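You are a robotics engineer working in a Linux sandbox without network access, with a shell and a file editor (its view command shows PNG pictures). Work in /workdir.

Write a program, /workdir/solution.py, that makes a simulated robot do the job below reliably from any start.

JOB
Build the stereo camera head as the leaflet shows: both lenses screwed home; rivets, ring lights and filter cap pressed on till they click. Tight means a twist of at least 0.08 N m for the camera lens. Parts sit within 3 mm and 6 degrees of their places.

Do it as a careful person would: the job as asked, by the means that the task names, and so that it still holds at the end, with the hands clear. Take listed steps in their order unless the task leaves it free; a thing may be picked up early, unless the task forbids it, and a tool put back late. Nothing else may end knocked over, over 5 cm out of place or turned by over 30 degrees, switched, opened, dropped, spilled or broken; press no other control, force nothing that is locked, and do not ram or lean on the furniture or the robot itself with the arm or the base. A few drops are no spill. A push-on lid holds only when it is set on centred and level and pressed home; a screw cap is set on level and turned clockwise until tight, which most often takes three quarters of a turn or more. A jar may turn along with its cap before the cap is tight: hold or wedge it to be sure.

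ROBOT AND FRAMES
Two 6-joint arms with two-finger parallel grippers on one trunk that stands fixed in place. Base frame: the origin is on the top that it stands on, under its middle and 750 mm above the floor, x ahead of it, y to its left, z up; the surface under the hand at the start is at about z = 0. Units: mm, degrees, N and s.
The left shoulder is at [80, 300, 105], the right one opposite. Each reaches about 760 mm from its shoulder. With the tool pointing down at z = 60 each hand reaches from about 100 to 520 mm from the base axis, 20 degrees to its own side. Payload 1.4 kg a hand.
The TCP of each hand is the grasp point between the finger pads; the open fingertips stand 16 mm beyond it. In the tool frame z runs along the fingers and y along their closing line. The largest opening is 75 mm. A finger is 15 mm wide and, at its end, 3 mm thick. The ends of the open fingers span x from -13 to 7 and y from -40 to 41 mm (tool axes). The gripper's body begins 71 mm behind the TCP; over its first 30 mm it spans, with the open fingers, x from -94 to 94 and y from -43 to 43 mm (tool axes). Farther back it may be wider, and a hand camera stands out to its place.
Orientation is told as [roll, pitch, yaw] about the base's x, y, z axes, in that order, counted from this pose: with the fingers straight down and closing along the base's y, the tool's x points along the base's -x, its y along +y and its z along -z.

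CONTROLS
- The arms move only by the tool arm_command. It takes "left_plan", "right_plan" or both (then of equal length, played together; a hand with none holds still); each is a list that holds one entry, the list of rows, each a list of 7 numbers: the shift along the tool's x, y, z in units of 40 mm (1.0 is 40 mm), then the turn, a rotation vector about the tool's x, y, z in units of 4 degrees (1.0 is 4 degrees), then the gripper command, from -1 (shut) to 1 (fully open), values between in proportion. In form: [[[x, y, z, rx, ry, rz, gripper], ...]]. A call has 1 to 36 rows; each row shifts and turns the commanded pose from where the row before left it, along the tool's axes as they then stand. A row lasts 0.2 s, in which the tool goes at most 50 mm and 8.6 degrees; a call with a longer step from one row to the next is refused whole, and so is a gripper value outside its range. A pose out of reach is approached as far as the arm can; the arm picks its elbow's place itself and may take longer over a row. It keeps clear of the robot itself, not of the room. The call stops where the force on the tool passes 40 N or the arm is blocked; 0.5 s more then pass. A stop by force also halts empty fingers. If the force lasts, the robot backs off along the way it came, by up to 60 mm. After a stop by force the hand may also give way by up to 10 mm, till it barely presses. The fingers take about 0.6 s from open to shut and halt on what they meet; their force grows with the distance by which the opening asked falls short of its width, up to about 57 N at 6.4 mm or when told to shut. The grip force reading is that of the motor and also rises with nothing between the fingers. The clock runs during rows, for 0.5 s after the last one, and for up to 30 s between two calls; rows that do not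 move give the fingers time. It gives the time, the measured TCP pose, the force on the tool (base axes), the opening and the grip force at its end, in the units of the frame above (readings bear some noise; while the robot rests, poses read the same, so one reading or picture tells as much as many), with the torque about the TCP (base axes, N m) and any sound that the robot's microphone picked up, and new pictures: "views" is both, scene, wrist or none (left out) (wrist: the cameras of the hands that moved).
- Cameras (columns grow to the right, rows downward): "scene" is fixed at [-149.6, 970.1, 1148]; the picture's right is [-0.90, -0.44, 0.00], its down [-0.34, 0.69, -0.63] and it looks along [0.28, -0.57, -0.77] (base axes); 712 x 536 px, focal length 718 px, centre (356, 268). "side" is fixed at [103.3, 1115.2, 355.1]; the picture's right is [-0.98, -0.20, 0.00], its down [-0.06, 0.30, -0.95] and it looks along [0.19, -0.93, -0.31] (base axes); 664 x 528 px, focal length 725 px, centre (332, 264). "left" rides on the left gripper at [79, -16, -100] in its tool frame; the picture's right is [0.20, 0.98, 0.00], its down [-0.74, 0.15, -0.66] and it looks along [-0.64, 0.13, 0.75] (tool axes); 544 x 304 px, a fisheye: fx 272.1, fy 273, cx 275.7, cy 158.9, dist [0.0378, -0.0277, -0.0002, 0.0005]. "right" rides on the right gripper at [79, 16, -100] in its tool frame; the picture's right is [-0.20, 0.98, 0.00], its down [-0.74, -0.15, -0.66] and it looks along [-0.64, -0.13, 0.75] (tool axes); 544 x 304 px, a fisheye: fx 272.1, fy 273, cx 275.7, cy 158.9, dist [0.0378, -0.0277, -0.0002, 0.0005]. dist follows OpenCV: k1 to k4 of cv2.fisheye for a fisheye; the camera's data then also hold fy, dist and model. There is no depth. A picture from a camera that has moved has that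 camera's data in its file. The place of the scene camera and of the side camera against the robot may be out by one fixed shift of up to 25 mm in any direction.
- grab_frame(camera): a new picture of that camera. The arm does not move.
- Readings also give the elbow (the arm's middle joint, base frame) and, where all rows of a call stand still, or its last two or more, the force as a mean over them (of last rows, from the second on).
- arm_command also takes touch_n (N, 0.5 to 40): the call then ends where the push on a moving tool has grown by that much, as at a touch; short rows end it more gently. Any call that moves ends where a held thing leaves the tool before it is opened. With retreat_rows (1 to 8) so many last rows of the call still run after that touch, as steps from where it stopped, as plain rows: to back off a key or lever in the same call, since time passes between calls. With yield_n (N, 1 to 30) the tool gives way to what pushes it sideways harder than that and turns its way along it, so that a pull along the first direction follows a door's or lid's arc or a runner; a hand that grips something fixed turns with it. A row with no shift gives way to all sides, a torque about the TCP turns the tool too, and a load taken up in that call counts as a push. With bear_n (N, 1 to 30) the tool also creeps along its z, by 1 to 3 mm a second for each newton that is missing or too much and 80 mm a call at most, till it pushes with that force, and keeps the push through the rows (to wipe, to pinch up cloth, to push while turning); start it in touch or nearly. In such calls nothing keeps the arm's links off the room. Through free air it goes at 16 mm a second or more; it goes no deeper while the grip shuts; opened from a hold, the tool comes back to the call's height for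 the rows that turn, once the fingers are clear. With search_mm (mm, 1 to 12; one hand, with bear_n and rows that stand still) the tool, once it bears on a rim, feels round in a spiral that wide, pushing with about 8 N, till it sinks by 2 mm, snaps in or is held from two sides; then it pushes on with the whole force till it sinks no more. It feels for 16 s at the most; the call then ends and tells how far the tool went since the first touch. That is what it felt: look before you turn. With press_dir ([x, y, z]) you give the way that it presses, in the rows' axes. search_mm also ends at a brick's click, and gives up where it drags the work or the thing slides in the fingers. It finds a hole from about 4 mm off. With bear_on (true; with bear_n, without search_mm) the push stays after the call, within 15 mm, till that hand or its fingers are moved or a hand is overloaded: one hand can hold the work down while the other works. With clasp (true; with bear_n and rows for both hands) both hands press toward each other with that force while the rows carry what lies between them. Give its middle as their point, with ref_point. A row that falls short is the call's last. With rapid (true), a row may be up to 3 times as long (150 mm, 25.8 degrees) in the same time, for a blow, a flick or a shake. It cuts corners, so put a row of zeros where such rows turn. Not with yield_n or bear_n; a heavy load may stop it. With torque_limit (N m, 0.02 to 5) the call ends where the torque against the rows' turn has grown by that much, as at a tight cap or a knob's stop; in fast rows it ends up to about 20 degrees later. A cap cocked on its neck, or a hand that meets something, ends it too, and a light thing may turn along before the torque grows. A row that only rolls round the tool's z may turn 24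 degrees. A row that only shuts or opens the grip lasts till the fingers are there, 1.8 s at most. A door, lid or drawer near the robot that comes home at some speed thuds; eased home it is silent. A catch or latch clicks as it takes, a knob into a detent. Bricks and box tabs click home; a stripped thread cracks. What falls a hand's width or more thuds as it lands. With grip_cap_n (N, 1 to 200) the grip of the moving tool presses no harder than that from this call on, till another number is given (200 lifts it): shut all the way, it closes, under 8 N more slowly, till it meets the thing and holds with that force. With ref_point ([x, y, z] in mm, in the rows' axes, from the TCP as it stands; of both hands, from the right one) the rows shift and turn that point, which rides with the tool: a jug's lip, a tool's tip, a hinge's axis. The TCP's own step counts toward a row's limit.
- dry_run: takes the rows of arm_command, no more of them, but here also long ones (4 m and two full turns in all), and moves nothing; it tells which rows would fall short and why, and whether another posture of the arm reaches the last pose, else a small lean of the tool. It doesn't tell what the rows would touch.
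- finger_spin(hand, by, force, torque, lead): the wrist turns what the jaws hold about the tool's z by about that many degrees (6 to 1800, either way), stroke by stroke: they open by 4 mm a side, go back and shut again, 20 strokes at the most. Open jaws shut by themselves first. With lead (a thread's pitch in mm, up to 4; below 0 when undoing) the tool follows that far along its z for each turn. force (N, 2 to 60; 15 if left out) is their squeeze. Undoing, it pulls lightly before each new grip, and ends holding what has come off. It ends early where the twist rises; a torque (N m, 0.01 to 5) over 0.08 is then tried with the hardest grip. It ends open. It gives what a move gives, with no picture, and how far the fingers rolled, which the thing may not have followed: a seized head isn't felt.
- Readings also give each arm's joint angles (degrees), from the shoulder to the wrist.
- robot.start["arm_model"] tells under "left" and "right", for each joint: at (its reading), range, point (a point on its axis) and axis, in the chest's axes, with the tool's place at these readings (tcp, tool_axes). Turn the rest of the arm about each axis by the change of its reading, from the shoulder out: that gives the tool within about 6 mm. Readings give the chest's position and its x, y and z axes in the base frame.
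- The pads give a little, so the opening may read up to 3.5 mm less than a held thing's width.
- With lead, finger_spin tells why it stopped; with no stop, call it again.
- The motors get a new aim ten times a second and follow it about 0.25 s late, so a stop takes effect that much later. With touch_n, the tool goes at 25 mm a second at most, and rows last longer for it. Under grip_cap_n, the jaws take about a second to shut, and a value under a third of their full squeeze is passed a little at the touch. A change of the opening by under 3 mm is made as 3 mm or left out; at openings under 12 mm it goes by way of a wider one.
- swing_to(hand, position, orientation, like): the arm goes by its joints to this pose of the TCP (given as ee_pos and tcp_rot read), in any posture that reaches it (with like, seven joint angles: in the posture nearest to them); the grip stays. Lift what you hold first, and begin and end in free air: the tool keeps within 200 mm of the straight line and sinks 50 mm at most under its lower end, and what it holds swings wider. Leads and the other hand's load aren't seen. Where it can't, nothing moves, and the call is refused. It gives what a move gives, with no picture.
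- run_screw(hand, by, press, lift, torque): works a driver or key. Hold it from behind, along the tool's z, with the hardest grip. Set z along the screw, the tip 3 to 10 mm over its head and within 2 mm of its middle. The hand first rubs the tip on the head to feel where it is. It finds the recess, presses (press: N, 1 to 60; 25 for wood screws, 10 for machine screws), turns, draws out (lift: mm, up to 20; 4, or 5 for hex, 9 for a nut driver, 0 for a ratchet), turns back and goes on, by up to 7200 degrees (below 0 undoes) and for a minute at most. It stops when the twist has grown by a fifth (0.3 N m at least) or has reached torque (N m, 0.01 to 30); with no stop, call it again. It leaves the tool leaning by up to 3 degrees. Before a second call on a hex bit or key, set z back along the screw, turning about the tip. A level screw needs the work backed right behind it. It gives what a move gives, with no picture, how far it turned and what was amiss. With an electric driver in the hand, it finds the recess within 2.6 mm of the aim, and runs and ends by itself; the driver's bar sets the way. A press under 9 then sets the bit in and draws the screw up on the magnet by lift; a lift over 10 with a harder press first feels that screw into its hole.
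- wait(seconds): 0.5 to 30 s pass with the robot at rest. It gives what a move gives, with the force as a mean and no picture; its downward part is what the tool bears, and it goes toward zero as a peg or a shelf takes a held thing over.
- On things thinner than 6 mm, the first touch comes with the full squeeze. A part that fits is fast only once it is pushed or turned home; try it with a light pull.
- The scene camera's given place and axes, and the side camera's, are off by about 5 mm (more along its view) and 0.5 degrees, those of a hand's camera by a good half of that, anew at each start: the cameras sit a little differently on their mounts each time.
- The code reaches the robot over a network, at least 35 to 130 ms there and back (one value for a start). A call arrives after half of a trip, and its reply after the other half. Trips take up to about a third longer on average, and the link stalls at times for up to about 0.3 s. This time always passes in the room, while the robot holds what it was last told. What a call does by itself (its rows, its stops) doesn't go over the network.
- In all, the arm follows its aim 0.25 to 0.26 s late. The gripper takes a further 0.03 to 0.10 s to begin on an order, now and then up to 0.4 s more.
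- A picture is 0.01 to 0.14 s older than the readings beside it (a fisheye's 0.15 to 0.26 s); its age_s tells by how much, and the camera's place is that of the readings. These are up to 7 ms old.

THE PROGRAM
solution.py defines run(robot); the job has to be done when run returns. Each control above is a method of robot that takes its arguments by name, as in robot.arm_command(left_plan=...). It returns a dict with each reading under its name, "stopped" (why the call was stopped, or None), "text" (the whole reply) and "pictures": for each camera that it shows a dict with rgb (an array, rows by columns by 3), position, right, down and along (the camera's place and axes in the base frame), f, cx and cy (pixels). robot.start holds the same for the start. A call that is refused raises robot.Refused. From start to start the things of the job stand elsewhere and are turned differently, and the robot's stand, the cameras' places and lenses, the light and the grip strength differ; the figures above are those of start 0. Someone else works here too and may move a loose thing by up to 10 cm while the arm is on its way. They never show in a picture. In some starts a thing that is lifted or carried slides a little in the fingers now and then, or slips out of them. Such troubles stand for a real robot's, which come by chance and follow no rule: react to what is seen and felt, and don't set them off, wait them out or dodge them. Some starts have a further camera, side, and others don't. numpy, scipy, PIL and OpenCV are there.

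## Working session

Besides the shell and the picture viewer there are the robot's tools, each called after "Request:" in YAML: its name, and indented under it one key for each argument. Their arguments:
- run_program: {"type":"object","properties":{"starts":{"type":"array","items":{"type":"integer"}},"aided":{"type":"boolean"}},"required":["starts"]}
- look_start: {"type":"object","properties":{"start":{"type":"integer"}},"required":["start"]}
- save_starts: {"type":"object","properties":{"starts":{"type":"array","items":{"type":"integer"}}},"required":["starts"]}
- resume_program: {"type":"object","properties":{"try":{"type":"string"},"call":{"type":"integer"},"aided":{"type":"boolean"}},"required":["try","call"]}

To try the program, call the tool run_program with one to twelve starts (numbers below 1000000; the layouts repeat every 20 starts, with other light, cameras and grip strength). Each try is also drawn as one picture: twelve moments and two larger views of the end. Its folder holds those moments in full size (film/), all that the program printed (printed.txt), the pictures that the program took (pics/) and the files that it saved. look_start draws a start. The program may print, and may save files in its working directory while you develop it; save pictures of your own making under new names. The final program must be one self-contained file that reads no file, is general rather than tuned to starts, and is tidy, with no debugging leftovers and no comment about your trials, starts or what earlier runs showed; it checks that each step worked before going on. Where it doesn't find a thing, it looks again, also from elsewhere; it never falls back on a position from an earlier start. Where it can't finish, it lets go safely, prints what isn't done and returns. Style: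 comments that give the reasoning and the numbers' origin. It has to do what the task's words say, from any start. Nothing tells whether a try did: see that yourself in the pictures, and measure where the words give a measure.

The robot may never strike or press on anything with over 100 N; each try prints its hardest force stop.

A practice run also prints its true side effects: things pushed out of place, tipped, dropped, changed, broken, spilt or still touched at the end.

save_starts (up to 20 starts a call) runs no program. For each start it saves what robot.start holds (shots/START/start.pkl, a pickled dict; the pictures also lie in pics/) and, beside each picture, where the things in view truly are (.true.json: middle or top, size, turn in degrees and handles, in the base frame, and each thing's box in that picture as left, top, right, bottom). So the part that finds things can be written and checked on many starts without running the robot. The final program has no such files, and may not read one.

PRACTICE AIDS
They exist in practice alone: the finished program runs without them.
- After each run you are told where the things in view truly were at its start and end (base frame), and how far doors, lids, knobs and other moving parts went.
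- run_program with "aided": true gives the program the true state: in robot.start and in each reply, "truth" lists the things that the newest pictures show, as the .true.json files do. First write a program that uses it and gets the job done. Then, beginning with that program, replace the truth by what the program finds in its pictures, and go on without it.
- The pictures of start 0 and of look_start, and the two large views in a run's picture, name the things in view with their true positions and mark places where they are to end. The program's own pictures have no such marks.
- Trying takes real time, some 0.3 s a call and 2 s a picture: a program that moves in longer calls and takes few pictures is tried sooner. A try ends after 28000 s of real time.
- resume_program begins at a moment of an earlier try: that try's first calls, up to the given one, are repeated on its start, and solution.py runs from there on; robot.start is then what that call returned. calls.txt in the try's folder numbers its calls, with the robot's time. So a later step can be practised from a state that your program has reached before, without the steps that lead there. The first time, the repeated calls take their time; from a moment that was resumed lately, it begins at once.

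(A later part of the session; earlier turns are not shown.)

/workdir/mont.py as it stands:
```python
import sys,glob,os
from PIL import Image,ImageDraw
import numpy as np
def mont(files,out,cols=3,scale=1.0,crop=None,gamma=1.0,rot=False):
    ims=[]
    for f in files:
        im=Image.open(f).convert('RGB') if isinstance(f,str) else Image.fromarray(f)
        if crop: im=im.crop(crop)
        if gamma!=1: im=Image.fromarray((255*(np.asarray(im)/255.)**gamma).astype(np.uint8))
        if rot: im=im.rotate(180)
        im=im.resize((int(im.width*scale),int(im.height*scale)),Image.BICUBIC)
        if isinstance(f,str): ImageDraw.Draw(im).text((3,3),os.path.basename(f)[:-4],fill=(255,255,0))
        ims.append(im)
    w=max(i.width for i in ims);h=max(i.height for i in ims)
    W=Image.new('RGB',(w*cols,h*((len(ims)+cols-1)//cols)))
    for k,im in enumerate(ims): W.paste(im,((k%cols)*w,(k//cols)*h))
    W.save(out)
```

```bash
cd /workdir; cat src/g_watch.py src/h_hands.py
```

```text
# ---------------------------------------------------------------------------------------------
# Finding the things, and keeping track of them.
# ---------------------------------------------------------------------------------------------

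KIT = [(HOUSING, 1), (PLATE, 1), (BOARD, 2), (PROJECTOR, 1), (MOUNT, 2), (RING, 2), (CAP, 1),
       (RIVET, 4), (LENS, 2)]     # large things come first: they show up the arm's errors best
FOUND, SURE = 0.43, 0.6     # shares of edges: a right fit has 0.5 to 0.85, a wrong one under 0.4
STAND_X, STAND_Y = 335, 400     # beyond this x, between these y, the leaflet stands


class Ground:
    """A map of what is dark on the table: the trays, and whatever else is there."""

    def __init__(self):
        self.cells = np.stack(np.meshgrid(np.arange(40, 420, 5.0), np.arange(-450, 450, 5.0), [4.0]), -1)[:, :, 0]
        self.votes = np.zeros(self.cells.shape[:2], np.float32)

    def note(self, view, others):
        points = self.cells.reshape(-1, 3)
        shown = view.shows(points, others) & (np.linalg.norm(points - view.camera[:3, 3], axis=1) < 400)
        dark = view.colour(["slate", "black"])[view.at(view.project(points))]
        self.votes += (shown * (2 * dark - 1)).reshape(self.votes.shape)

    def blocked(self):
        """The dark cells, without specks."""
        return self.cells[cv2.morphologyEx(np.uint8(self.votes > 0), cv2.MORPH_OPEN, np.ones((3, 3), np.uint8)) > 0]


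class Bench:
    """The two arms and the things on the table."""

    def __init__(self, robot):
        self.belief, self.ground = Belief(), Ground()
        self.arms = [Arm(robot, side, self.belief) for side in ("left", "right")]
        self.things = [Thing(kind) for kind, count in KIT for _ in range(count)]
        for thing in self.things:
            self.belief.reset(thing, np.eye(6))
        self.housing, self.plate = self.all(HOUSING)[0], self.all(PLATE)[0]
        self.feet = np.array([(0, 0, 0)] + [(*arm.base, 0) for arm in self.arms])   # of the pole and the arms

    def all(self, kind):
        return [thing for thing in self.things if thing.kind is kind]

    def near(self, point, radius):
        return [t for t in self.things if t.known and norm(t.pose[:2, 3] - point[:2]) < radius + norm(t.kind.half)]

    def around(self, thing):
        """What may hide a thing, as bodies with their poses."""
        return [(t.body, t.pose) for t in self.near(thing.pose[:3, 3], norm(thing.kind.half) + 40)
                if t is not thing]

    def hand_over(self, thing, holder, doubt, pose=None):
        """From now on the thing rides with this tool or housing, or (None) lies in the room."""
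        pose = thing.pose if pose is None else pose
        axes = both(holder.pose[:3, :3].T) if holder else np.eye(6)
        thing.local, thing.holder = inv(holder.pose) @ pose if holder else pose, holder
        self.belief.reset(thing, axes @ doubt @ axes.T)

    def lose(self, thing):
        log('LOST', thing.kind.name, thing.pose[:3, 3])  # DEV
        thing.local, thing.holder, thing.known = thing.pose, None, False
        thing.last_seen, thing.failed = thing.local, []

    def good(self, view, thing, fit, others):
        """Whether to believe a fit. More is asked of a new find than of a thing that was expected."""
        suit, apart, _ = (m[0] for m in tint(view, thing.kind, fit.pose[None], others, ["grey"] * thing.known))
        log(f'    {thing.kind.name} share {fit.share:.2f} n {fit.count} tint {suit:.2f} {apart:.2f}', gap(thing.pose, fit.pose))  # DEV
        if thing.known:
            return fit.share > FOUND and fit.count >= 8 and suit > 0.2
        return fit.share > SURE - 0.03 and fit.count >= 12 + thing.kind.size / 4 and suit * apart > 0.4

    def sight(self, arm, view, thing):
        """Fit a known thing and learn from it. False if it isn't there, None if the view can't tell."""
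        view.camera = arm.camera
        T, doubt, others = thing.pose, self.belief.doubt(arm, thing), self.around(thing)
        if norm(T[:3, 3] - arm.camera[:3, 3]) > 260 + 1.5 * thing.kind.size:
            return None
        points = view.outline(thing.body, T, others)[0]
        if len(points) < max(8, 0.3 * thing.kind.size):
            return None
        slopes = pixel_slopes(view, T, points[::5, 1])
        blur = math.sqrt(np.einsum("nki,ij,nkj->", slopes, doubt, slopes) / len(slopes))
        fit = refine(view, thing.body, T, 2 * doubt, others) if blur < 2.5 else Fit(T)
        if fit.share < SURE:
            fit = max(fit, search(view, thing.body, T, 2 * doubt, others), key=lambda f: f.share)
        stray = np.zeros((6, 6))
        if fit.share < SURE:
            # It may have been nudged, or have slid and swung between the pads.
            wide = np.diag(np.square([12, 0.5, 7, 1.5, 10, 1.5])) if thing.holder is arm else spread(5, 2, 2, 5)
            axes = both(thing.holder.pose[:3, :3]) if thing.holder else np.eye(6)
            other = search(view, thing.body, T, 2 * doubt + axes @ wide @ axes.T, others)
            if other.share > max(fit.share + 0.1, FOUND + 0.07) and other.count > 0.6 * len(points):
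                fit, stray = other, wide
        if not self.good(view, thing, fit, others):
            return False if tint(view, thing.kind, T[None], others)[2][0] > 0.5 else None
        self.belief.loosen(thing, stray)
        self.belief.learn(arm, thing, fit)
        return True

    def discover(self, arm, view, kind):
        """Look for missing things of this kind in the whole picture."""
        missing = [thing for thing in self.all(kind) if not thing.known]
        # One that was handled may have dropped, even onto the housing. Flat things may
        # lie on others; the rest stand on the table, in a tray or in a socket.
        dropped = kind is not HOUSING and any(thing.home is not None for thing in missing)
        rise, tilt = (9, 7) if dropped else {PLATE: (8, 4), BOARD: (6, 4), HOUSING: (0.3, 0.1)}.get(kind, (0.6, 0.4))
        for z in ([kind.rest, WALL_Z - 8] if dropped else [kind.rest]) if missing else ():
            view.camera = scanned = arm.camera
            for guess in scan(view, kind, arm.pose[:3, 3], 260, z):
                # Each find corrects the camera's pose, so keep to the ray on which this one showed.
                view.camera = arm.camera
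                sight = arm.camera[:3, :3] @ apply(inv(scanned), guess[:3, 3])
                guess = frame(arm.camera[:3, 3] + sight * (z - arm.camera[2, 3]) / sight[2], guess[:3, :3])
                if not missing or self.taken(kind, guess):
                    continue
                thing = missing[0]
                self.hand_over(thing, None, spread(100, rise, tilt, 12 if kind.period else 0.01), guess)
                # The colours have told its direction from the camera, but not its distance.
                told = np.pad(np.eye(3) - np.outer(sight, sight) / (sight @ sight), (0, 3)) / (2 + kind.size / 12) ** 2
                doubt = np.linalg.inv(np.linalg.inv(self.belief.doubt(arm, thing)) + told)
                others = self.around(thing)
                fit = search(view, thing.body, guess, doubt, others)
                if 0.3 < fit.share < SURE:
                    fit = max(fit, search(view, thing.body, fit.pose, doubt / 3, others), key=lambda f: f.share)
                if self.good(view, thing, fit, others) and not self.taken(kind, fit.pose):
                    self.belief.learn(arm, thing, fit)
                    if kind is HOUSING and thing.last_seen is not None:     # its parts tell its ends apart
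                        thing.local = thing.local @ flat(yaw=180 * round(wrap(yaw_of(thing.last_seen) - yaw_of(thing.local)) / 180))
                    thing.known = True
                    missing.remove(thing)
                    log('FOUND', kind.name, thing.pose[:3, 3], yaw_of(thing.pose), tilt_of(thing.pose))  # DEV

    def taken(self, kind, T):
        """Whether another of its kind is there already, or the robot's own feet, which are black too."""
        return (any(t.known and norm(t.pose[:2, 3] - T[:2, 3]) < 0.7 * kind.size for t in self.all(kind))
                or np.linalg.norm(self.feet[:, :2] - T[:2, 3], axis=1).min() < 90)

    def observe(self, arm, *things, seek=()):
        """Take a picture, fit these things, and look for missing ones of the kinds to seek.
        Tells for each thing what sight() made of it."""
        view, seen = arm.look(), dict.fromkeys(things)
        for thing in seen:
            if thing.known and (thing.holder is not self.housing or self.housing.known):
                seen[thing] = self.sight(arm, view, thing)
            if seen[thing] is False and thing.holder is None and thing.kind in seek:
                self.lose(thing)
        for kind in seek:
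            self.discover(arm, view, kind)
        if seek and self.housing.known:
            view.camera = arm.camera
            self.ground.note(view, [(t.body, t.pose) for t in self.things if t.known and t.kind.size > 100])
        snap(self, arm, view, [t for t in self.things if t.known] if seek else things)  # DEV
        return seen

    def lookouts(self, arm):
        """Poses from which a hand camera covers the table within the arm's reach: first a near arc,
        then a far one, and then both again with the fingers, which hide much, turned aside."""
        inward, poses = -np.sign(arm.base[1]), []
        for twist in (0, 50):
            for radius, z, bearings in ((240, 135, (45, 72, 15, -15, -45, -68)), (330, 120, (-60, -35, -10, 20, 45, 68))):
                for bearing in inward * np.array(bearings):
                    x, y = arm.base + radius * turn((0, 0, bearing))[:2, 0]
                    poses.append(tool_down((min(x, STAND_X) if abs(y) < STAND_Y else x, y, z), bearing + twist))
        return poses

    def survey(self, arm, poses, enough, kinds):
        """Look from one pose after another until enough() holds."""
        for T in poses:
            if enough():
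                break
            self.clear_way(arm)
            arm.travel(T)
            self.observe(arm, *self.things, seek=kinds)
        return enough()

    def find(self, thing):
        """Look for a missing thing: first round where it was last, then all over the table."""
        def enough():
            return thing.known
        places = [thing.last_seen] + [t.pose if t.home is None else t.home for t in self.all(thing.kind) if t.known]
        hint = next((T[:2, 3] for T in places if T is not None), np.array([300.0, 0]))
        for arm in sorted(self.arms, key=lambda a: norm(a.base - hint)):
            poses = sorted(self.lookouts(arm), key=lambda T: norm(T[:2, 3] - hint))
            if not arm.held and self.survey(arm, poses, enough, [thing.kind]):
                return
        raise Setback(f"no {thing.kind.name} to be found")

    def clear_way(self, arm):
        """The arms keep each other off by some 250 mm, so the idle one waits out at its side."""
        for other in self.arms:
            if other is not arm:
                other.park()


# ---------------------------------------------------------------------------------------------
# Picking things up and setting them down.
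# ---------------------------------------------------------------------------------------------

HAND = np.array([(x, y, -86) for x in (-94, 0, 100) for y in (-43, 43)])    # outline of body and camera
PLAY = 14.0         # how much wider than a part the fingers open
HOUSING_N = 9.6     # its weight, as the arm reads it


def outline_gap(T, half, points):
    """How far the nearest point lies outside a rectangle with these half sides at pose T."""
    outside = np.maximum(np.abs(apply(inv(T), points)[:, :2]) - half, 0)
    return np.linalg.norm(outside, axis=1).min(initial=1e3)


class Hands(Bench):
    def arm_for(self, thing):
        return min(self.arms, key=lambda arm: norm(arm.base - thing.pose[:2, 3]))

    def awkward(self, arm, T, thing, width):
        """What it costs to have the tool at T, its fingers round this width of the thing and then open."""
        hand = apply(T, HAND)
        cost = abs(arm.twist(T)) / 2
        cost += 5 * max(70 - outline_gap(T, HAND[-1, :2], self.feet + T[2, 3] * UP), 0)
        cost += np.max((hand[:, 0] - STAND_X - 60) * (np.abs(hand[:, 1]) < STAND_Y), initial=0)
        fingers = apply(T, np.r_[Fingers(width + PLAY, 1.5).points(), Fingers(width, 1.5).points()])
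        for other in self.near(T[:3, 3], 60):
            if other is not thing and other.holder is not arm:
                local = apply(inv(other.pose), fingers)
                cost += 20 * np.any([prism.holds(local) for prism in other.body.prisms], axis=0).sum()
        return cost

    def reach_cost(self, arm, T):
        """Over T there must be room for a run-up; from 1000 on it can't be."""
        room = min(arm.room(T), arm.room(raised(T, 14)))
        return 1000 if room < 0.5 else 15 * max(5 - room, 0)

    def grasp_cost(self, arm, thing, grasp):
        """Something unseen may be in the way of a grasp, so its like is put last once it has failed."""
        T = thing.pose @ grasp.pose
        failures = sum(norm(g.pose[:3, 3] - grasp.pose[:3, 3]) < 10 and abs(g.pose[:3, 1] @ grasp.pose[:3, 1]) > 0.8
                       for g in thing.failed)
        return grasp.cost + 200 * failures + self.awkward(arm, T, thing, grasp.width) + self.reach_cost(arm, T)

    def best_grasp(self, arm, thing, also=lambda grasp: 0):
        grasp = min(thing.kind.grasps, key=lambda g: self.grasp_cost(arm, thing, g) + also(g))
        log('grasp', thing.kind.name, self.grasp_cost(arm, thing, grasp), also(grasp), yaw_of(thing.pose @ grasp.pose), tilt_of(thing.pose))  # DEV
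        if self.reach_cost(arm, thing.pose @ grasp.pose) >= 1000:
            raise Setback(f"the {thing.kind.name} is out of reach")
        return grasp

    def watch(self, arm, thing):
        """Look at a thing that the hand is going for, with its neighbours as landmarks."""
        neighbours = [t for t in self.near(thing.pose[:3, 3], 90) if not isinstance(t.holder, Arm)]
        if not self.observe(arm, thing, *neighbours)[thing]:
            self.lose(thing)
            raise Setback(f"the {thing.kind.name} isn't where it was")

    def holding(self, arm):
        """The pads give by up to 3.5 mm."""
        return arm.held is not None and max(arm.grasp.width - 4.5, 1) < arm.width < arm.grasp.width + 3

    def pick(self, arm, thing, grasp):
        self.clear_way(arm)
        arm.opening, arm.grasp = min(grasp.width + PLAY, WIDEST), grasp
        thing.failed.append(grasp)
        arm.travel(raised(thing.pose @ grasp.pose, 45))
        self.watch(arm, thing)
        arm.move(raised(thing.pose @ grasp.pose, 16))
        self.watch(arm, thing)
        for _ in range(3):
            arm.settle(thing.pose @ grasp.pose, (0, 0, 12), 0.8, 2)
            self.watch(arm, thing)
            miss = norm(gap(thing.pose @ grasp.pose, arm.pose)[:3])
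            log('at grasp', gap(np.eye(4), inv(thing.pose @ grasp.pose) @ arm.pose))  # DEV
            if not 1.6 < miss < 6:
                break
        if miss > 3:
            raise Setback(f"the fingers don't get round the {thing.kind.name}")
        doubt = self.belief.doubt(arm, thing)
        arm.grip(0)
        log('gripped', arm.width, arm.reply[arm.side + '_gripper_force'])  # DEV
        arm.held = thing
        if not self.holding(arm):
            arm.held = None
            arm.grip(grasp.width + PLAY)
            raise Setback(f"the fingers missed the {thing.kind.name}")
        thing.failed.remove(grasp)
        thing.home, thing.arm = thing.pose, arm
        self.hand_over(thing, arm, doubt + spread(0.7, 0.5, 1.0, 1.5 if thing.kind.period else 0.01))

    def lift(self, arm, height):
        part = arm.held
        arm.move(raised(arm.pose, height), 40, force=HOUSING_N * UP * (part.kind is HOUSING))
        part.body = part.kind.body
        self.belief.loosen(part, spread(0.5, 0.5, 1, 0.5))
        self.check_hold(arm, self.observe(arm, part))

    def check_hold(self, arm, seen):
        if not self.holding(arm):
            raise Setback(f"the {arm.held.kind.name} has slipped out of the fingers")
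        if not seen[arm.held]:
            raise Setback(f"the {arm.held.kind.name} has slid in the fingers")

    def let_go(self, arm, holder=None, pose=None):
        """Take the strain off the joints, open, and draw the fingers up and clear."""
        part = arm.held
        arm.push(np.zeros(3), 3)
        arm.grip(arm.grasp.width + 10)
        arm.held, part.body = None, part.kind.stowed
        loose = holder is None
        self.hand_over(part, holder, spread(1.5 if loose else 0.6, 0.4, 0.5, 1.5 if part.kind.period else 0.01), pose)
        arm.move(raised(arm.pose, 25), 60, free=False)

    def set_down(self, arm, T):
        """Lower the held thing to its pose T on the table or in the tray."""
        part = arm.held
        arm.move(raised(T, -1) @ inv(part.local), 25, free=False)
        self.let_go(arm, None, frame((*part.pose[:2, 3], T[2, 3]), T[:3, :3]))

    def free_place(self, thing, candidates, cost):
        """The cheapest pose for a long thing on the bare table that leaves room for the fingers."""
        blocked = [self.ground.blocked()] + [apply(t.pose, t.kind.spots / [0.85, 0.85, 1]) for t in self.things
                                             if t.known and t is not thing and t.holder is None]
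        blocked, half = np.concatenate(blocked), thing.kind.half

        def total(T):
            corners = apply(T, [(a * half[0], b * half[1], 0) for a in (1, -1) for b in (1, -1)])
            return (cost(T) + 30 * max(18 - outline_gap(T, half, blocked), 0)
                    + 10 * max(118 - outline_gap(T, half, self.feet), 0) + 10 * max(corners[:, 0].max() - STAND_X, 0))
        return min(candidates, key=total)
```

```bash
cd /workdir; cat src/i_job.py dev/hooks.py dev/x4.py
```

```text
# ---------------------------------------------------------------------------------------------
# The job.
# ---------------------------------------------------------------------------------------------

HOVER = 2.0         # a part waits this far over its hole while its aim is checked
TRIES = 5           # for each step
FACE_Z = WALL_Z + PLATE_T
MOUNT_TOP = STANDOFF_Z + BOARD_T + MOUNT_H
LENS_Z = MOUNT_TOP - THREAD
CAP_Z = FLOOR_Z + PROJECTOR_H - 12
RING_Z = MOUNT_TOP


class Step:
    """A part and its place. seat() gives its pose in the housing when home; entry is how far over
    that it first meets its pins or hole, and within how well it must be aimed there."""

    def __init__(self, name, kind, seat, entry, within, finish=None):
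        self.name, self.kind, self.seat, self.entry, self.within, self.finish = name, kind, seat, entry, within, finish
        self.part, self.turned, self.done = None, np.eye(4), False


class Job(Hands):
    def __init__(self, robot):
        super().__init__(robot)

        def at(x, z):
            return lambda: flat(x, 0, z)

        def on(step, z):
            return lambda: flat(*step.part.local[:2, 3], z)

        def plate_seat():   # the mounts' barrels, which have play on their pins, locate it
            a, b = (step.part.local[:2, 3] for step in mounts)
            return flat(*(a + b) / 2, WALL_Z, math.degrees(math.atan2(a[1] - b[1], a[0] - b[0])))

        def rivet_seat(x, y):   # between the housing's hole and the plate's
            def seat():
                holes = apply(self.plate.local, [(*c, 0) for c in CORNERS])[:, :2]
                return flat(*(min(holes, key=lambda h: norm(h - [x, y])) + [x, y]) / 2, FACE_Z - SHANK)
            return seat

        ends = (LENS_X, -LENS_X)
        boards = [Step("sensor board", BOARD, at(x, STANDOFF_Z), PIN_Z - STANDOFF_Z, 0.8) for x in ends]
        mounts = [Step("lens mount", MOUNT, at(x, STANDOFF_Z + BOARD_T), PIN_Z - STANDOFF_Z - BOARD_T, 0.7) for x in ends]
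        projector = Step("dot projector", PROJECTOR, at(0, FLOOR_Z), SOCKET_Z - FLOOR_Z, 0.6)
        plate = Step("face plate", PLATE, plate_seat, FLOOR_Z + 40 - WALL_Z, 0.6)
        rivets = [Step("rivet", RIVET, rivet_seat(*c), SHANK, 0.5, self.press) for c in CORNERS]
        lenses = [Step("lens", LENS, on(mount, LENS_Z), MOUNT_TOP - LENS_Z, 0.5, self.screw) for mount in mounts]
        cap = Step("filter cap", CAP, on(projector, CAP_Z), FLOOR_Z + 40 - CAP_Z, 0.5, self.press)
        rings = [Step("ring light", RING, on(lens, RING_Z), LENS_Z + LENS_H - RING_Z, 0.6, self.press) for lens in lenses]
        self.steps = [*boards, *mounts, projector, plate, *rivets, *lenses, cap, *rings]

    def fitted(self):
        return [step.part for step in self.steps if step.done]

    def loose(self, kind):
        return [t for t in self.all(kind) if t not in self.fitted()]

    # -- getting ready

    def look_round(self):
        for arm in self.arms:
            for T in self.lookouts(arm)[2:6]:
                arm.travel(T)
                if arm.find_mount():
                    break
            arm.park()
        for arm in self.arms:
            self.survey(arm, self.lookouts(arm)[:6], lambda: False, [kind for kind, _ in KIT])

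    def strain(self, T):
        """How far the arms must reach for a housing at T; the one with the rivets also works 40 mm higher."""
        corners = apply(T, [(*c, 0) for c in CORNERS])[:, :2]
        rivets = [t for t in self.loose(RIVET) + self.loose(RING) if t.known]
        high = self.arm_for(rivets[0]) if rivets else None
        return max(np.linalg.norm(corners - arm.base, axis=1).max() - 40 * (arm is not high) for arm in self.arms)

    def place_housing(self):
        """Carry it, by a wall and just off the table, to where both arms reach all of it."""
        housing = self.housing
        if not housing.known:
            self.find(housing)
        arm, start = self.arm_for(housing), housing.pose
        costs = {g: self.grasp_cost(arm, housing, g) / 10 for g in HOUSING.grasps}

        def carry(T, grasp):    # the last joint can't go round, and stops at about 125 degrees
            a, b = start @ grasp.pose, T @ grasp.pose
            angle = wrap(yaw_of(T) - yaw_of(start))
            twist = arm.twist(a) + angle - arm.bearing(b) + arm.bearing(a)
            return costs[grasp] + 0.1 * abs(angle) + 5 * max(abs(twist) - 100, 0)

        places = [flat(x, y, 0, yaw_of(start) + a) for x in range(160, 241, 10) for y in range(-90, 91, 10)
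                  for a in range(-150, 151, 15)]
        goal = self.free_place(housing, places, lambda T: self.strain(T) + min(carry(T, g) for g in costs))
        log('housing goal', goal[:2, 3], yaw_of(goal), self.strain(goal), 'from', start[:2, 3], yaw_of(start), self.strain(start))  # DEV
        if self.strain(start) < self.strain(goal) + 15 and start[0, 3] > goal[0, 3] - 15:
            return
        self.pick(arm, housing, self.best_grasp(arm, housing, lambda g: 10 * carry(goal, g) + self.reach_cost(arm, goal @ g.pose)))
        self.lift(arm, 18)
        # It turns halfway, where it is farthest from the leaflet and the trays.
        halfway = (start[:3, 3] + goal[:3, 3]) / 2
        for T in (frame(halfway, start[:3, :3]), frame(halfway, goal[:3, :3]), goal):
            housing.home = T
            arm.move(raised(T, 18) @ inv(housing.local), 60)
            self.check_hold(arm, self.observe(arm, housing))
        arm.move(raised(goal, 1) @ inv(housing.local), 20, free=False)
        self.set_down(arm, goal)
        self.watch(arm, housing)
        log('housing at', gap(goal, housing.pose))  # DEV

    def clear_plate(self):
        """If the face plate lies on or over the parts that go in before it, lay it on the table."""
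        plate = self.plate
        if not plate.known:
            self.find(plate)
        under = [t for kind in (BOARD, MOUNT, PROJECTOR) for t in self.loose(kind)]
        if all(t.known and outline_gap(plate.pose, PLATE.half, apply(t.pose, t.kind.margin @ np.eye(2, 3))) > 3 for t in under):
            return
        if plate.pose[2, 3] < 2:
            return
        arm, start = self.arm_for(plate), plate.pose
        grasp = self.best_grasp(arm, plate)
        side = np.sign(arm.base[1])
        places = [flat(x, side * y, 0, yaw) for x in range(180, 301, 15) for y in range(100, 361, 15) for yaw in range(0, 360, 30)]
        goal = self.free_place(plate, places, lambda T: abs(arm.twist(T @ grasp.pose)) / 3
                               + abs(norm((T @ grasp.pose)[:2, 3] - arm.base) - 250) / 3
                               + 3 * max(50 - outline_gap(self.housing.pose, HOUSING.half, apply(T, PLATE.spots)), 0))
        log('plate goal', goal[:2, 3], yaw_of(goal))  # DEV
        self.pick(arm, plate, grasp)
        self.lift(arm, 35)
        arm.travel(raised(goal, 25) @ inv(plate.local))
        plate.home = goal
        self.check_hold(arm, self.observe(arm, plate))
        self.set_down(arm, goal)
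        self.watch(arm, plate)
        self.survey(arm, sorted(self.lookouts(arm), key=lambda T: norm(T[:2, 3] - start[:2, 3]))[:4],
                    lambda: all(t.known for t in under), [BOARD, MOUNT, PROJECTOR])

    # -- fitting a part

    def seat(self, step):
        return self.housing.pose @ step.seat() @ step.turned

    def review(self, arm):
        """Look at the housing, at what is in it, and at the held part."""
        seen = self.observe(arm, *[t for t in (self.housing, arm.held, *self.fitted()) if t])
        # The face plate may hide it altogether, and leave only its parts to be seen through the holes.
        if seen[self.housing] is False and sum(bool(seen[t]) for t in self.fitted()) < 2:
            self.lose(self.housing)
            raise Setback("the housing isn't where it was")
        if arm.held:
            self.check_hold(arm, seen)

    def choose_turn(self, arm, step):
        """Of the seat's turns that look alike, take the one that suits the hand best."""
        def cost(turned):
            T = self.housing.pose @ step.seat() @ turned @ inv(step.part.local)
            return self.awkward(arm, T, step.part, arm.grasp.width) + self.reach_cost(arm, raised(T, step.entry + HOVER))
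        step.turned = min((flat(yaw=a) for a in range(0, 360, step.kind.period or 15)), key=cost)
        log('seat cost', cost(step.turned), yaw_of(self.seat(step) @ inv(step.part.local)))  # DEV
        if cost(step.turned) >= 1000:
            raise Setback(f"the {step.name}'s place is out of reach")

    def height(self, step):
        return gap(self.seat(step), step.part.pose)[2]

    def enter(self, arm, step, offset):
        """Line the part up HOVER over its entry and dip it in with the shoulder alone: one moving
        joint keeps its line, six don't. Tells whether it went in."""
        part = step.part
        for _ in range(3):
            dip = (lever(part.pose[:3, 3] - arm.pose[:3, 3]) @ arm.chain.forward(arm.q)[1])[:3, 1]
            goal = moved(self.seat(step), np.r_[step.entry * UP + HOVER * dip / dip[2] + offset, 0, 0, 0])
            arm.settle(goal @ inv(part.local), part.local[:3, 3], 0.8 * step.within, 3)
            self.review(arm)
            miss = gap(raised(self.seat(step), step.entry), part.pose)
            aside = miss[:2] - offset[:2] - miss[2] * dip[:2] / dip[2]
            log('hover', aside, miss)  # DEV
            if norm(aside) < step.within and 0.5 < miss[2] < 3.5:
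                break
        q = arm.q.copy()
        arm.play([q - np.eye(6)[1] * k * (miss[2] + 3.5) / dip[2] / 4 for k in range(1, 5)], free=False)
        log('dipped', gap(raised(self.seat(step), step.entry), part.pose), arm.reply[arm.side + '_mean force'])  # DEV
        return self.height(step) < step.entry - 1.2

    def lower(self, arm, step):
        arm.move(raised(self.seat(step), -1.5) @ inv(step.part.local), 12, free=False)
        log('lowered', gap(self.seat(step), step.part.pose), arm.reply[arm.side + '_mean force'], arm.reply[arm.side + '_ft_torque'])  # DEV
        self.belief.loosen(self.housing, spread(0.5, 0, 0, 0.3))
        self.belief.loosen(step.part, spread(0.3, 0.5, 1, 0.5))
        self.review(arm)
        log('seen   ', gap(self.seat(step), step.part.pose))  # DEV

    def bear(self, arm, step, newtons):
        """Push straight down, with the joints aimed at the part's axis at its present height."""
        T = raised(self.seat(step), self.height(step)) @ inv(step.part.local)
        arm.play([arm.joints(T, arm.q)] * 4, free=False, force=-newtons * UP)
        log('bear', newtons, gap(self.seat(step), step.part.pose), arm.reply[arm.side + '_mean force'])  # DEV

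    def press(self, arm, step):
        arm.sounds = ""
        for newtons in (5, 10, 15, 20, 25, 30, 35):
            self.bear(arm, step, newtons)
            if "click" in arm.sounds:
                break
        self.belief.loosen(step.part, spread(0.3, 1, 1, 0.01))
        self.review(arm)
        log('pressed', gap(self.seat(step), step.part.pose))  # DEV

    def screw(self, arm, step):
        pass

    def fit(self, step):
        if not self.housing.known:
            self.place_housing()
        parts = self.loose(step.kind)
        # A part that went astray in an earlier try comes first: it may be in the way.
        part = step.part = step.part or min(parts, key=lambda t: (not t.known, t.pose[0, 3]))
        if not part.known:
            self.find(part)
        arm = part.arm or self.arm_for(part)
        self.pick(arm, part, self.best_grasp(arm, part))
        self.lift(arm, 30)
        log('in hand', inv(part.local)[:3, 3], tilt_of(part.pose))  # DEV
        self.choose_turn(arm, step)
        over = raised(self.seat(step), step.entry + 18)
        if step.kind is PLATE:      # first beside the housing, where it doesn't hide it
            arm.travel(over @ flat(y=np.sign(arm.grasp.pose[1, 3]) * -50) @ inv(part.local))
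            self.review(arm)
            arm.move(raised(self.seat(step), step.entry + 10) @ inv(part.local))
        else:
            arm.travel(over @ inv(part.local))
        self.review(arm)
        checkpoint(self, 'over')  # DEV
        self.insert(arm, step)

    def insert(self, arm, step):
        part = step.part
        for k in range(7):
            # The pictures may be off by a few tenths of a mm, so later tries go round the aim.
            if self.enter(arm, step, 0.5 * (k > 1) * turn((0, 0, 144 * k))[:, 0]):
                break
        else:
            raise Setback(f"the {step.name} won't go in")
        self.lower(arm, step)
        if step.finish:
            step.finish(arm, step)
        self.let_go(arm, self.housing, raised(self.seat(step), self.height(step) if step.finish else 0))
        self.inspect(arm, step)

    def inspect(self, arm, step):
        part = step.part
        seen = self.observe(arm, self.housing, *self.fitted(), part)
        miss = gap(step.seat() @ step.turned, part.local)
        log('PLACED', step.name, seen[part], miss, part.local[2, 3])  # DEV
        if not seen[part] or norm(miss[:3]) > 2.5 or norm(miss[3:5]) > 4:
            raise Setback(f"the {step.name} doesn't sit right")
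        step.done = True

    def recover(self):
        """After a setback: put back what a hand still holds, and get clear."""
        for arm in self.arms:
            part = arm.held
            if part and self.holding(arm):
                if part.kind is not HOUSING:
                    arm.travel(raised(part.home, 25) @ inv(part.local))
                self.set_down(arm, part.home)
            elif part:
                arm.held, arm.force = None, np.zeros(3)
                self.lose(part)
            if not arm.parked:
                arm.play(arm.rise(), free=False)

    def attempt(self, action, *arguments):
        for left in reversed(range(TRIES)):
            try:
                return action(*arguments)
            except Setback as why:
                log('SETBACK', why)  # DEV
                self.recover()
                if not left:
                    raise

    def prepare(self):
        self.attempt(self.look_round)
        self.attempt(self.place_housing)
        self.attempt(self.clear_plate)

    def assemble(self):
        for step in self.steps:
            if not step.done:
                checkpoint(self, 'before')  # DEV
                self.attempt(self.fit, step)
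        for arm in self.arms:
            arm.park()


import pickle, time, io, sys, traceback, os
np.set_printoptions(precision=2,suppress=True,linewidth=200)
_T0=time.time(); _LOG=open('log.txt','w'); _S=dict(calls=0,clock=0,pic=0)
def log(*a):
    print('%4d %5.0f'%(_S['calls'],_S['clock']),*[('%.2f'%x if isinstance(x,float) else x) for x in a],file=_LOG,flush=True)
class Spy:
    def __init__(s,robot): s._r=robot; s.start=robot.start; s.Refused=robot.Refused
    def __getattr__(s,name):
        f=getattr(s._r,name)
        def call(**kw):
            try: r=f(**kw)
            finally: _S['calls']+=1
            _S['clock']=r.get('clock',_S['clock'])
            extra=[l for l in r['text'].split('\n') if l and not l.startswith(('left_','right_','clock','chest','left joints','right joints','taken','picture'))]
            if name!='grab_frame' and (extra or r.get('stopped')): log('  !!',name,r.get('stopped') or '','|'.join(extra)[:400])
            return r
        return call
def snap(job,arm,view,things):
    view.camera=arm.camera; s=2
    im=cv2.resize((255*(view.rgb[:270]/255)**0.65).astype(np.uint8),None,fx=s,fy=s,interpolation=cv2.INTER_CUBIC)
    for t in things:
        p,tg,w=view.outline(t.body,t.pose,[(o.body,o.pose) for o in job.things if o is not t and o.known and norm(o.pose[:3,3]-t.pose[:3,3])<160])
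        if len(p):
            u=((view.project(apply(t.pose,p[:,1::2].reshape(-1,3)))+0.5)*s-0.5).round().astype(int); u=u[u[:,1]<im.shape[0]]
            u=u[(u>=0).all(1)&(u[:,0]<im.shape[1])]; im[u[:,1],u[:,0]]=(0,255,0) if t.holder is arm else (255,0,0)
    os.makedirs('o',exist_ok=True); cv2.imwrite('o/%04d.jpg'%_S['calls'],im[...,::-1],[1,92])
    pickle.dump(dict(side=arm.side,camera=view.camera,mount=arm.mount,width=arm.width,things=[(t.kind.name,t.pose,t.holder is arm,t in things) for t in job.things if t.known],white=view.white),open('o/%04d.pkl'%_S['calls'],'wb'))
def _named():
    return {k:v for k,v in globals().items() if isinstance(v,(type,Kind)) and getattr(v,'__module__',None)==Kind.__module__}
def checkpoint(job,tag):
    names={id(v):k for k,v in _named().items()}; names.update({id(getattr(v,a)):k+'.'+a for k,v in _named().items() if isinstance(v,Kind) for a in ('body','stowed')})
    class P(pickle.Pickler):
        def persistent_id(s,o): return 'robot' if isinstance(o,Spy) else names.get(id(o))
    d={k:v for k,v in job.__dict__.items() if k!='steps'}
    P(open('o/state_%d.pkl'%_S['calls'],'wb')).dump((d,[(s.part,s.turned,s.done) for s in job.steps],dict(_S))); log('STATE',tag,[s.done for s in job.steps].count(True),'wall',time.time()-_T0,'cpu',time.process_time())
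def restore(robot,path,Job=None):
    Job=Job or globals()['Job']
    class U(pickle.Unpickler):
        def persistent_load(s,k): return robot if k=='robot' else eval(k)
    d,steps,S=U(open(path,'rb')).load(); _S.update(S)
    job=Job.__new__(Job); init=Bench.__init__; Bench.__init__=lambda s,r:s.__dict__.update(d); job.__init__(robot); Bench.__init__=init
    for s,(p,t,dn) in zip(job.steps,steps): s.part,s.turned,s.done=p,t,dn
    return job
def tq(arm): return np.array(arm.reply[arm.side+'_ft_torque']), np.array(arm.reply.get(arm.side+'_mean force',arm.reply[arm.side+'_contact_force']))
class X(Job):
    def inspect(s,arm,step):
        if step.finish: s.belief.loosen(step.part,spread(0.3,2,1,0.01))
        try: Job.inspect(s,arm,step)
        except Setback as e:
            if not step.finish: raise
            log('IGNORED',e); step.done=True
        if step.finish:
            for t in s.fitted():
                if t.kind in (RIVET,LENS,CAP,RING): log('   z',t.kind.name,t.local[2,3])
    def screw(s,arm,step):
        part=step.part; first=not any(t.kind is LENS for t in s.fitted())
        checkpoint(s,'screw')
        if first==s.variant:
            arm.push(np.zeros(3),3)
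            for k in range(3):
                arm.take(arm.robot.finger_spin(hand=arm.side,by=720,force=15,torque=0.12,lead=1.0)); arm.forget_aim()
                log('spun',arm.reply['stopped'],gap(s.seat(step),arm.pose@part.local),*tq(arm))
                if arm.reply['stopped'] or 'twist' in arm.reply['text']: break
            arm.opening=arm.width
            return
        seat=s.seat(step); local=part.local.copy()
        def at(twist):
            T=raised(s.seat(step),s.height(step))@inv(local); c=s.seat(step)[:3,3]
            return frame(c,turn((0,0,wrap(twist-arm.twist(T)))))@frame(-c)@T
        now=float(np.clip(arm.twist(arm.pose),-60,60))
        for k in range(7):
            arm.grip(0,grip_cap_n=12); log('cap grip',arm.width,arm.reply[arm.side+'_gripper_force'])
            while now>-60+1:
                nxt=max(now-30,-60) if k else now-min(30,now+60)
                path=[]; q=arm.q
                for a in np.linspace(now,nxt,6)[1:]: q=arm.joints(at(a),q); path.append(q)
                arm.play(path,free=False,force=-4*UP); now=nxt
                log('turn',now,'lag',path[-1]-arm.q,'h',s.height(step),*tq(arm))
            s.belief.loosen(s.housing,spread(1,0,0,1))
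            arm.push(np.zeros(3),2); arm.grip(arm.grasp.width+8); arm.held=None
            s.hand_over(part,s.housing,spread(0.5,1.5,1,0.01),raised(s.seat(step),s.height(step)))
            path=[]; q=arm.q
            for a in np.linspace(now,60,17)[1:]: q=arm.joints(at(a),q); path.append(q)
            arm.play(path,free=False); now=60
            s.observe(arm,s.housing,*s.fitted(),part); log('STROKE',k,gap(s.seat(step),part.pose),'lens z',part.local[2,3],'housing',s.housing.pose[:2,3],yaw_of(s.housing.pose))
            local=inv(arm.grasp.pose); arm.move(at(60),30,free=False)
            arm.held=part; s.hand_over(part,arm,spread(0.5,0.5,1,0.01))
        arm.grip(0,grip_cap_n=200)
def run(robot):
    robot=Spy(robot); job=X(robot); job.variant=int(robot.start['left_ee_pos'][0]*10)%2==0
    try:
        job.prepare(); job.assemble()
    except Exception: log(traceback.format_exc())
```

View /workdir/start0/pics/000_scene.png

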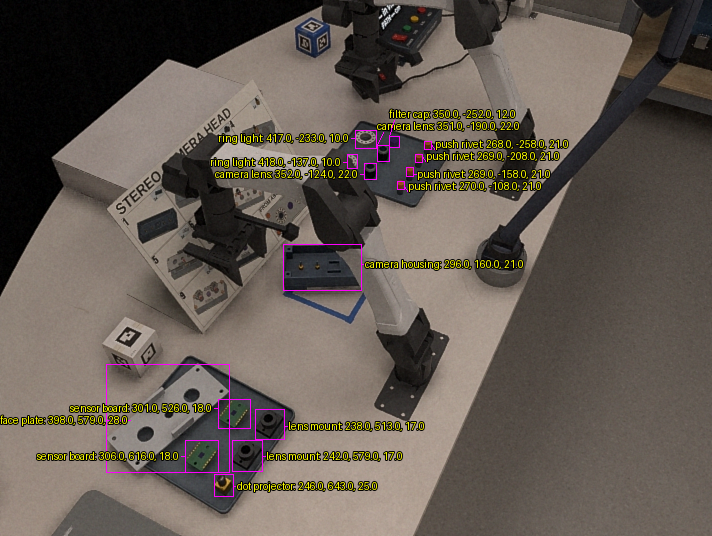

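```bash
cd /workdir; ls dev runs tmp | head -120; cat dev/common.py dev/t1.py dev/st.py dev/sh.py dev/zo.py; cat start0/pics/000_scene.true.json 2>/dev/null | head -50
```

```text
dev:
c1.py
c2.py
c3.py
c4.py
c5.py
c6.py
common.py
d1.py
d2.py
d3.py
d4.py
d5.py
ed.py
f1.py
f2.py
f3.py
hooks.py
k1.py
k2.py
lg.sh
m1.py
m2.py
m3.py
m4.py
raw.py
sh.py
st.py
t1.py
t2.py
t3.py
t4.py
t5.py
x1.py
x2.py
x3.py
x4.py
x5.py
x6.py
zo.py

runs:
002_start4
003_start4
004_start4
005_start0
005_start12
005_start14
005_start7
006_start0
006_start4
006_start7
007_start1
007_start4
008_start4
009_start4
010_start10
010_start13
010_start4
011_start4
012_start4
012_start7
013_start4
013_start7
014_start0
014_start4
014_start7
014_start9
015_start1
015_start14
015_start2
015_start3
015_start5
015_start8
016_start0
016_start1
016_start13
016_start2
016_start5
016_start8
017_start1
017_start14
017_start2
017_start3
017_start5
017_start8
018_start2
018_start5

tmp:
a.png
b.png
board.png
c.png
cap.png
d0.png
h.pkl
h_job_old.py
k1.pkl
left.png
lens.png
light.png
mount.png
plate.png
projector.png
right.png
rivet.png
scenes0.png
scenes1.png
scenes2.png
scenes3.png
scenes4.png
top.txt
import glob,json,os,pickle,sys,time
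import numpy as np
from PIL import Image
np.set_printoptions(precision=2,suppress=True,linewidth=220)
sys.path.insert(0,'/workdir')
from mont import mont
for _f in sorted(glob.glob('/workdir/src/*.py')): exec(compile(open(_f).read(),_f,'exec'))
def loadpic(png):
    p=json.load(open(png[:-4]+'.json')); p['rgb']=np.asarray(Image.open(png).convert('RGB')); return p
def overlay(view,items,s=3,crop=None,gamma=0.65,pad=25):
    im=(255*(view.rgb/255)**gamma).astype(np.uint8)
    im=cv2.resize(im,None,fx=s,fy=s,interpolation=cv2.INTER_CUBIC); allu=[]
    for it in items:
        body,T=it[:2]; col=it[2] if len(it)>2 else (255,0,0)
        p,t,w=view.outline(body,T,[i[:2] for i in items if i[0] is not body or i[1] is not T])
        if not len(p): continue
        uv,n=view.traces(T,p,t); allu.append(uv.reshape(-1,2))
        for u in uv[:,1::2].reshape(-1,2):
            x,y=((u+0.5)*s-0.5).round().astype(int); im[y,x]=col
            if s>=3: im[y,min(x+1,im.shape[1]-1)]=col; im[min(y+1,im.shape[0]-1),x]=col
    if crop=='auto' and allu:
        u=np.concatenate(allu); crop=(*np.maximum(u.min(0)-pad,0),*(u.max(0)+pad))
    if crop is not None and crop!='auto':
        c=[int(v*s) for v in crop]; im=im[c[1]:c[3],c[0]:c[2]]
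    return np.ascontiguousarray(im)
def mount0(h):
    s=1 if h=='left' else -1
    R=np.c_[[0.203*s,0.979,0],[-0.739,0.153*s,-0.657],[-0.643,0.133*s,0.754]]
    return frame([78.7,-16.2*s,-100],Rotation.from_matrix(R).as_matrix())
def rpose(r,h):
    return frame(r[h+'_ee_pos'],Rotation.from_euler('xyz',r[h+'_tcp_rot'],degrees=True).as_matrix()@FINGERS_DOWN)
def logviews(run,h):
    log=pickle.load(open(f'/workdir/runs/{run}/log.pkl','rb')); E=[e['r'] for e in log if h in e['r'].get('pictures',{})]
    r=[r for r in E if r[h+'_grip_width']>70]
    Ms=[]
    for x in r[:5]:
        v=View(x['pictures'][h],mount0(h)); f=search(v,Fingers(x[h+'_grip_width']),np.eye(4),np.diag(np.square([2.5,2.5,2.5,.3,.3,.3]))); Ms.append((f.share,f.pose))
    M=inv(max(Ms,key=lambda a:a[0])[1])@mount0(h)
    out=[]
    for x in E:
        v=View(x['pictures'][h],rpose(x,h)@M); v.mask(Fingers(x[h+"_grip_width"],0.8).hulls,inv(M)); v.blind[256:]=True; v.r=x; v.M=M; out.append(v)
    return out,[(round(a,2),gap(np.eye(4),b)) for a,b in Ms]
def camdoubt(view,T,mm=5,deg=2.5):
    # object twist caused by tool error about the TCP
    tcp=(view.camera@inv(view.M))[:3,3]; d=T[:3,3]-tcp
    A=np.eye(6); A[:3,3:]=-np.array([[0,-d[2],d[1]],[d[2],0,-d[0]],[-d[1],d[0],0]])*np.pi/180
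    return A@spread(mm,mm,deg,deg)@A.T
def truth(run,name):
    s=int(run.split('start')[1])%20; T={}
    for f in glob.glob(f'/workdir/shots/{s}/pics/*.true.json'):
        for t in json.load(open(f))['things']:
            if t['name']==name: T[tuple(t['centre'])]=flat(*t['centre'][:2],t['foot_top_z'][0],t['yaw'])
    return list(T.values())
def bundle(make,D,free,items,rounds=(3,2,2,1.5),sig=3.0):
    """items: [view,T,doubt,prior,others]"""
    D=dict(D); D0=dict(D)
    for reach in rounds:
        B=make(D); Bp=[make({**D,k:D[k]+1e-3}) for k in free]
        H=np.eye(len(free))/sig**2; g=np.array([D0[k]-D[k] for k in free])/sig**2; shares=[]
        for it in items:
            v,T,doubt,prior,others=it
            f=refine(v,B,T,doubt,others,prior=prior,reaches=(reach,reach)); it[1]=T=f.pose; shares.append(f.share)
            p,t,w=v.outline(B,T,others)
            if len(p)<8: continue
            uv,n=v.traces(T,p,t); o,s=nearest_steps(v,uv,n,reach)
            Jp=np.einsum('nk,nkj->nj',n.mean(1),pixel_slopes(v,T,p.mean(1))); Jd=[]
            eye=(inv(T)@v.camera)[:3,3]
            for b in Bp:
                p2=b.seen_from(eye)[0]; d=np.linalg.norm(p[:,None,1]-p2[None,:,1],axis=-1); k=d.argmin(1)
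                Jd.append(np.where(d.min(1)<0.01,((v.project(apply(T,p2[k]))-uv)*n).sum(-1).mean(1)/1e-3,0))
            Jd=np.array(Jd).T; W=w*s**2/(s**2+16)/0.25/(1+(o/(0.7*reach))**2)**2
            S=np.linalg.inv(doubt); Hpp=Jp.T@(Jp*W[:,None])+S; Hdp=Jd.T@(Jp*W[:,None]); gp=Jp.T@(W*o)+S@gap(T,prior)
            H+=Jd.T@(Jd*W[:,None])-Hdp@np.linalg.solve(Hpp,Hdp.T); g+=Jd.T@(W*o)-Hdp@np.linalg.solve(Hpp,gp)
        d=np.linalg.solve(H,g); sd=np.sqrt(np.diag(np.linalg.inv(H)))
        for k,x in zip(free,d): D[k]+=x
    print(' '.join(f'{k}={D[k]:.2f}({s:.2f})' for k,s in zip(free,sd)),'share %.2f'%np.mean(shares))
    return D
def plots(panels,cols,out='/workdir/tmp/a.png',w=260,h=200):
    """panels: list of (title,[(x,y,colour)])"""
    ims=[]
    for title,sets in panels:
        im=np.full((h,w,3),255,np.uint8); X=np.concatenate([np.ravel(s[0]) for s in sets]); Y=np.concatenate([np.ravel(s[1]) for s in sets])
        for x,y,c in sets:
            for a,b in zip(np.ravel(x),np.ravel(y)): cv2.circle(im,(int(8+(a-X.min())/(np.ptp(X)+1e-9)*(w-16)),int(h-8-(b-Y.min())/(np.ptp(Y)+1e-9)*(h-30))),2,c,-1)
        cv2.putText(im,'%s x%.1f..%.1f y%.2f..%.2f'%(title,X.min(),X.max(),Y.min(),Y.max()),(3,12),0,0.36,(0,0,0)); im[-1]=im[:,-1]=0; ims.append(im)
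    mont(ims,out,cols)
exec(open('/workdir/dev/common.py').read())
K={k.name:k for k,_ in KIT}
def views(run):
    calls=[int(l.split()[0]) for l in open(f'runs/{run}/calls.txt') if 'grab_frame' in l]
    pics=sorted((x for x in glob.glob(f'runs/{run}/pics/*.png') if not os.path.basename(x).startswith('000')),key=lambda x:int(os.path.basename(x).split('_')[0]))
    M=dict(zip(calls[-len(pics):],pics))
    for f in sorted(glob.glob(f'runs/{run}/o/0*.pkl')):
        d=pickle.load(open(f,'rb')); n=int(os.path.basename(f)[:4])
        g=[M[n]] if n in M else []
        if not g: continue
        v=View(loadpic(g[0]),d['camera']); v.blind[256:]=True; v.mask(Fingers(d['width'],0.8).hulls,inv(d['mount'])); v.white=d['white']
        yield n,v,d
if __name__=='__main__':
  res={}
  for run in sys.argv[1:]:
    for n,v,d in views(run):
        for name,T,held,_ in d['things']:
            k=K[name]; others=[(K[a].body,P) for a,P,_,_ in d['things'] if P is not T and norm(P[:3,3]-T[:3,3])<160]
            if norm(T[:3,3]-v.camera[:3,3])>260+1.5*k.size: continue
            f=refine(v,k.body,T,spread(.5,.5,.5,.5),others)
            if f.share<0.55 or f.count<10: continue
            a,b,c=tint(v,k,f.pose[None],others); res.setdefault(name,[]).append((a[0],b[0],c[0],f.share,f.count))
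  for name,r in res.items():
    r=np.array(r); print(name,len(r)); print('  on',np.percentile(r[:,0],[0,5,25,50]),' apart',np.percentile(r[:,1],[0,5,25,50]),'share',np.percentile(r[:,3],[5,25,50]),'n',np.percentile(r[:,4],[0,5,25,50]))
import pickle,sys,io,glob
exec(open('/workdir/dev/common.py').read())
class U(pickle.Unpickler):
    def persistent_load(s,k): return None if k=='robot' else eval(k)
    def find_class(s,m,n):
        return globals()[n] if n in globals() and not m.startswith('numpy') else super().find_class(m,n)
def states(r):
    for f in sorted(glob.glob(f'runs/{r}/o/state_*.pkl'),key=lambda f:int(f.split('_')[-1][:-4])):
        yield int(f.split('_')[-1][:-4]),*U(open(f,'rb')).load()
# usage: sh.py scale cols run:n,n,n run:n-m ...
import sys,glob
sys.path.insert(0,'/workdir')
from mont import mont
fs=[]
for a in sys.argv[3:]:
    r,ns=a.split(':'); all_=sorted(glob.glob(f'/workdir/runs/{r}/o/0*.jpg'))
    for n in ns.split(','):
        lo,hi=(n.split('-')*2)[:2]; fs+=[f for f in all_ if int(lo)<=int(f[-8:-4])<=int(hi)]
mont(fs,'/workdir/tmp/a.png',int(sys.argv[2]),float(sys.argv[1])); print([f[-8:-4] for f in fs])
# usage: zo.py scale cols x0,y0,x1,y1 run:n,n ...   zoomed crops with the believed outlines
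import sys; args=sys.argv[1:]; sys.argv=sys.argv[:1]
exec(open('/workdir/dev/t1.py').read().split("if __name__")[0])
sc=float(args[0]); x0,y0,x1,y1=map(int,args[2].split(',')); ims=[]
for a in args[3:]:
    r,ns=a.split(':'); V={n:(v,d) for n,v,d in views(r)}
    for n in ns.split(','):
        lo,hi=(n.split('-')*2)[:2]
        for k,(v,d) in V.items():
            if int(lo)<=k<=int(hi):
                im=cv2.resize((255*(v.rgb[y0:y1,x0:x1]/255)**0.5).astype(np.uint8),None,fx=sc,fy=sc,interpolation=cv2.INTER_CUBIC)
                for name,T,held,_ in d['things']:
                    others=[(K[b].body,P) for b,P,_,_ in d['things'] if P is not T and norm(P[:3,3]-T[:3,3])<160]
                    p,tg,w=v.outline(K[name].body if held else K[name].stowed,T,others)
                    if len(p):
                        u=((v.project(apply(T,p[:,1::2].reshape(-1,3)))-[x0,y0]+0.5)*sc-0.5).round().astype(int)
                        for q in u: cv2.circle(im,(int(q[0]),int(q[1])),1,(0,255,0) if held else (255,0,0),-1)
                cv2.putText(im,str(k),(3,14),0,0.5,(255,255,0)); ims.append(im)
mont(ims,'/workdir/tmp/a.png',int(args[1]))
```

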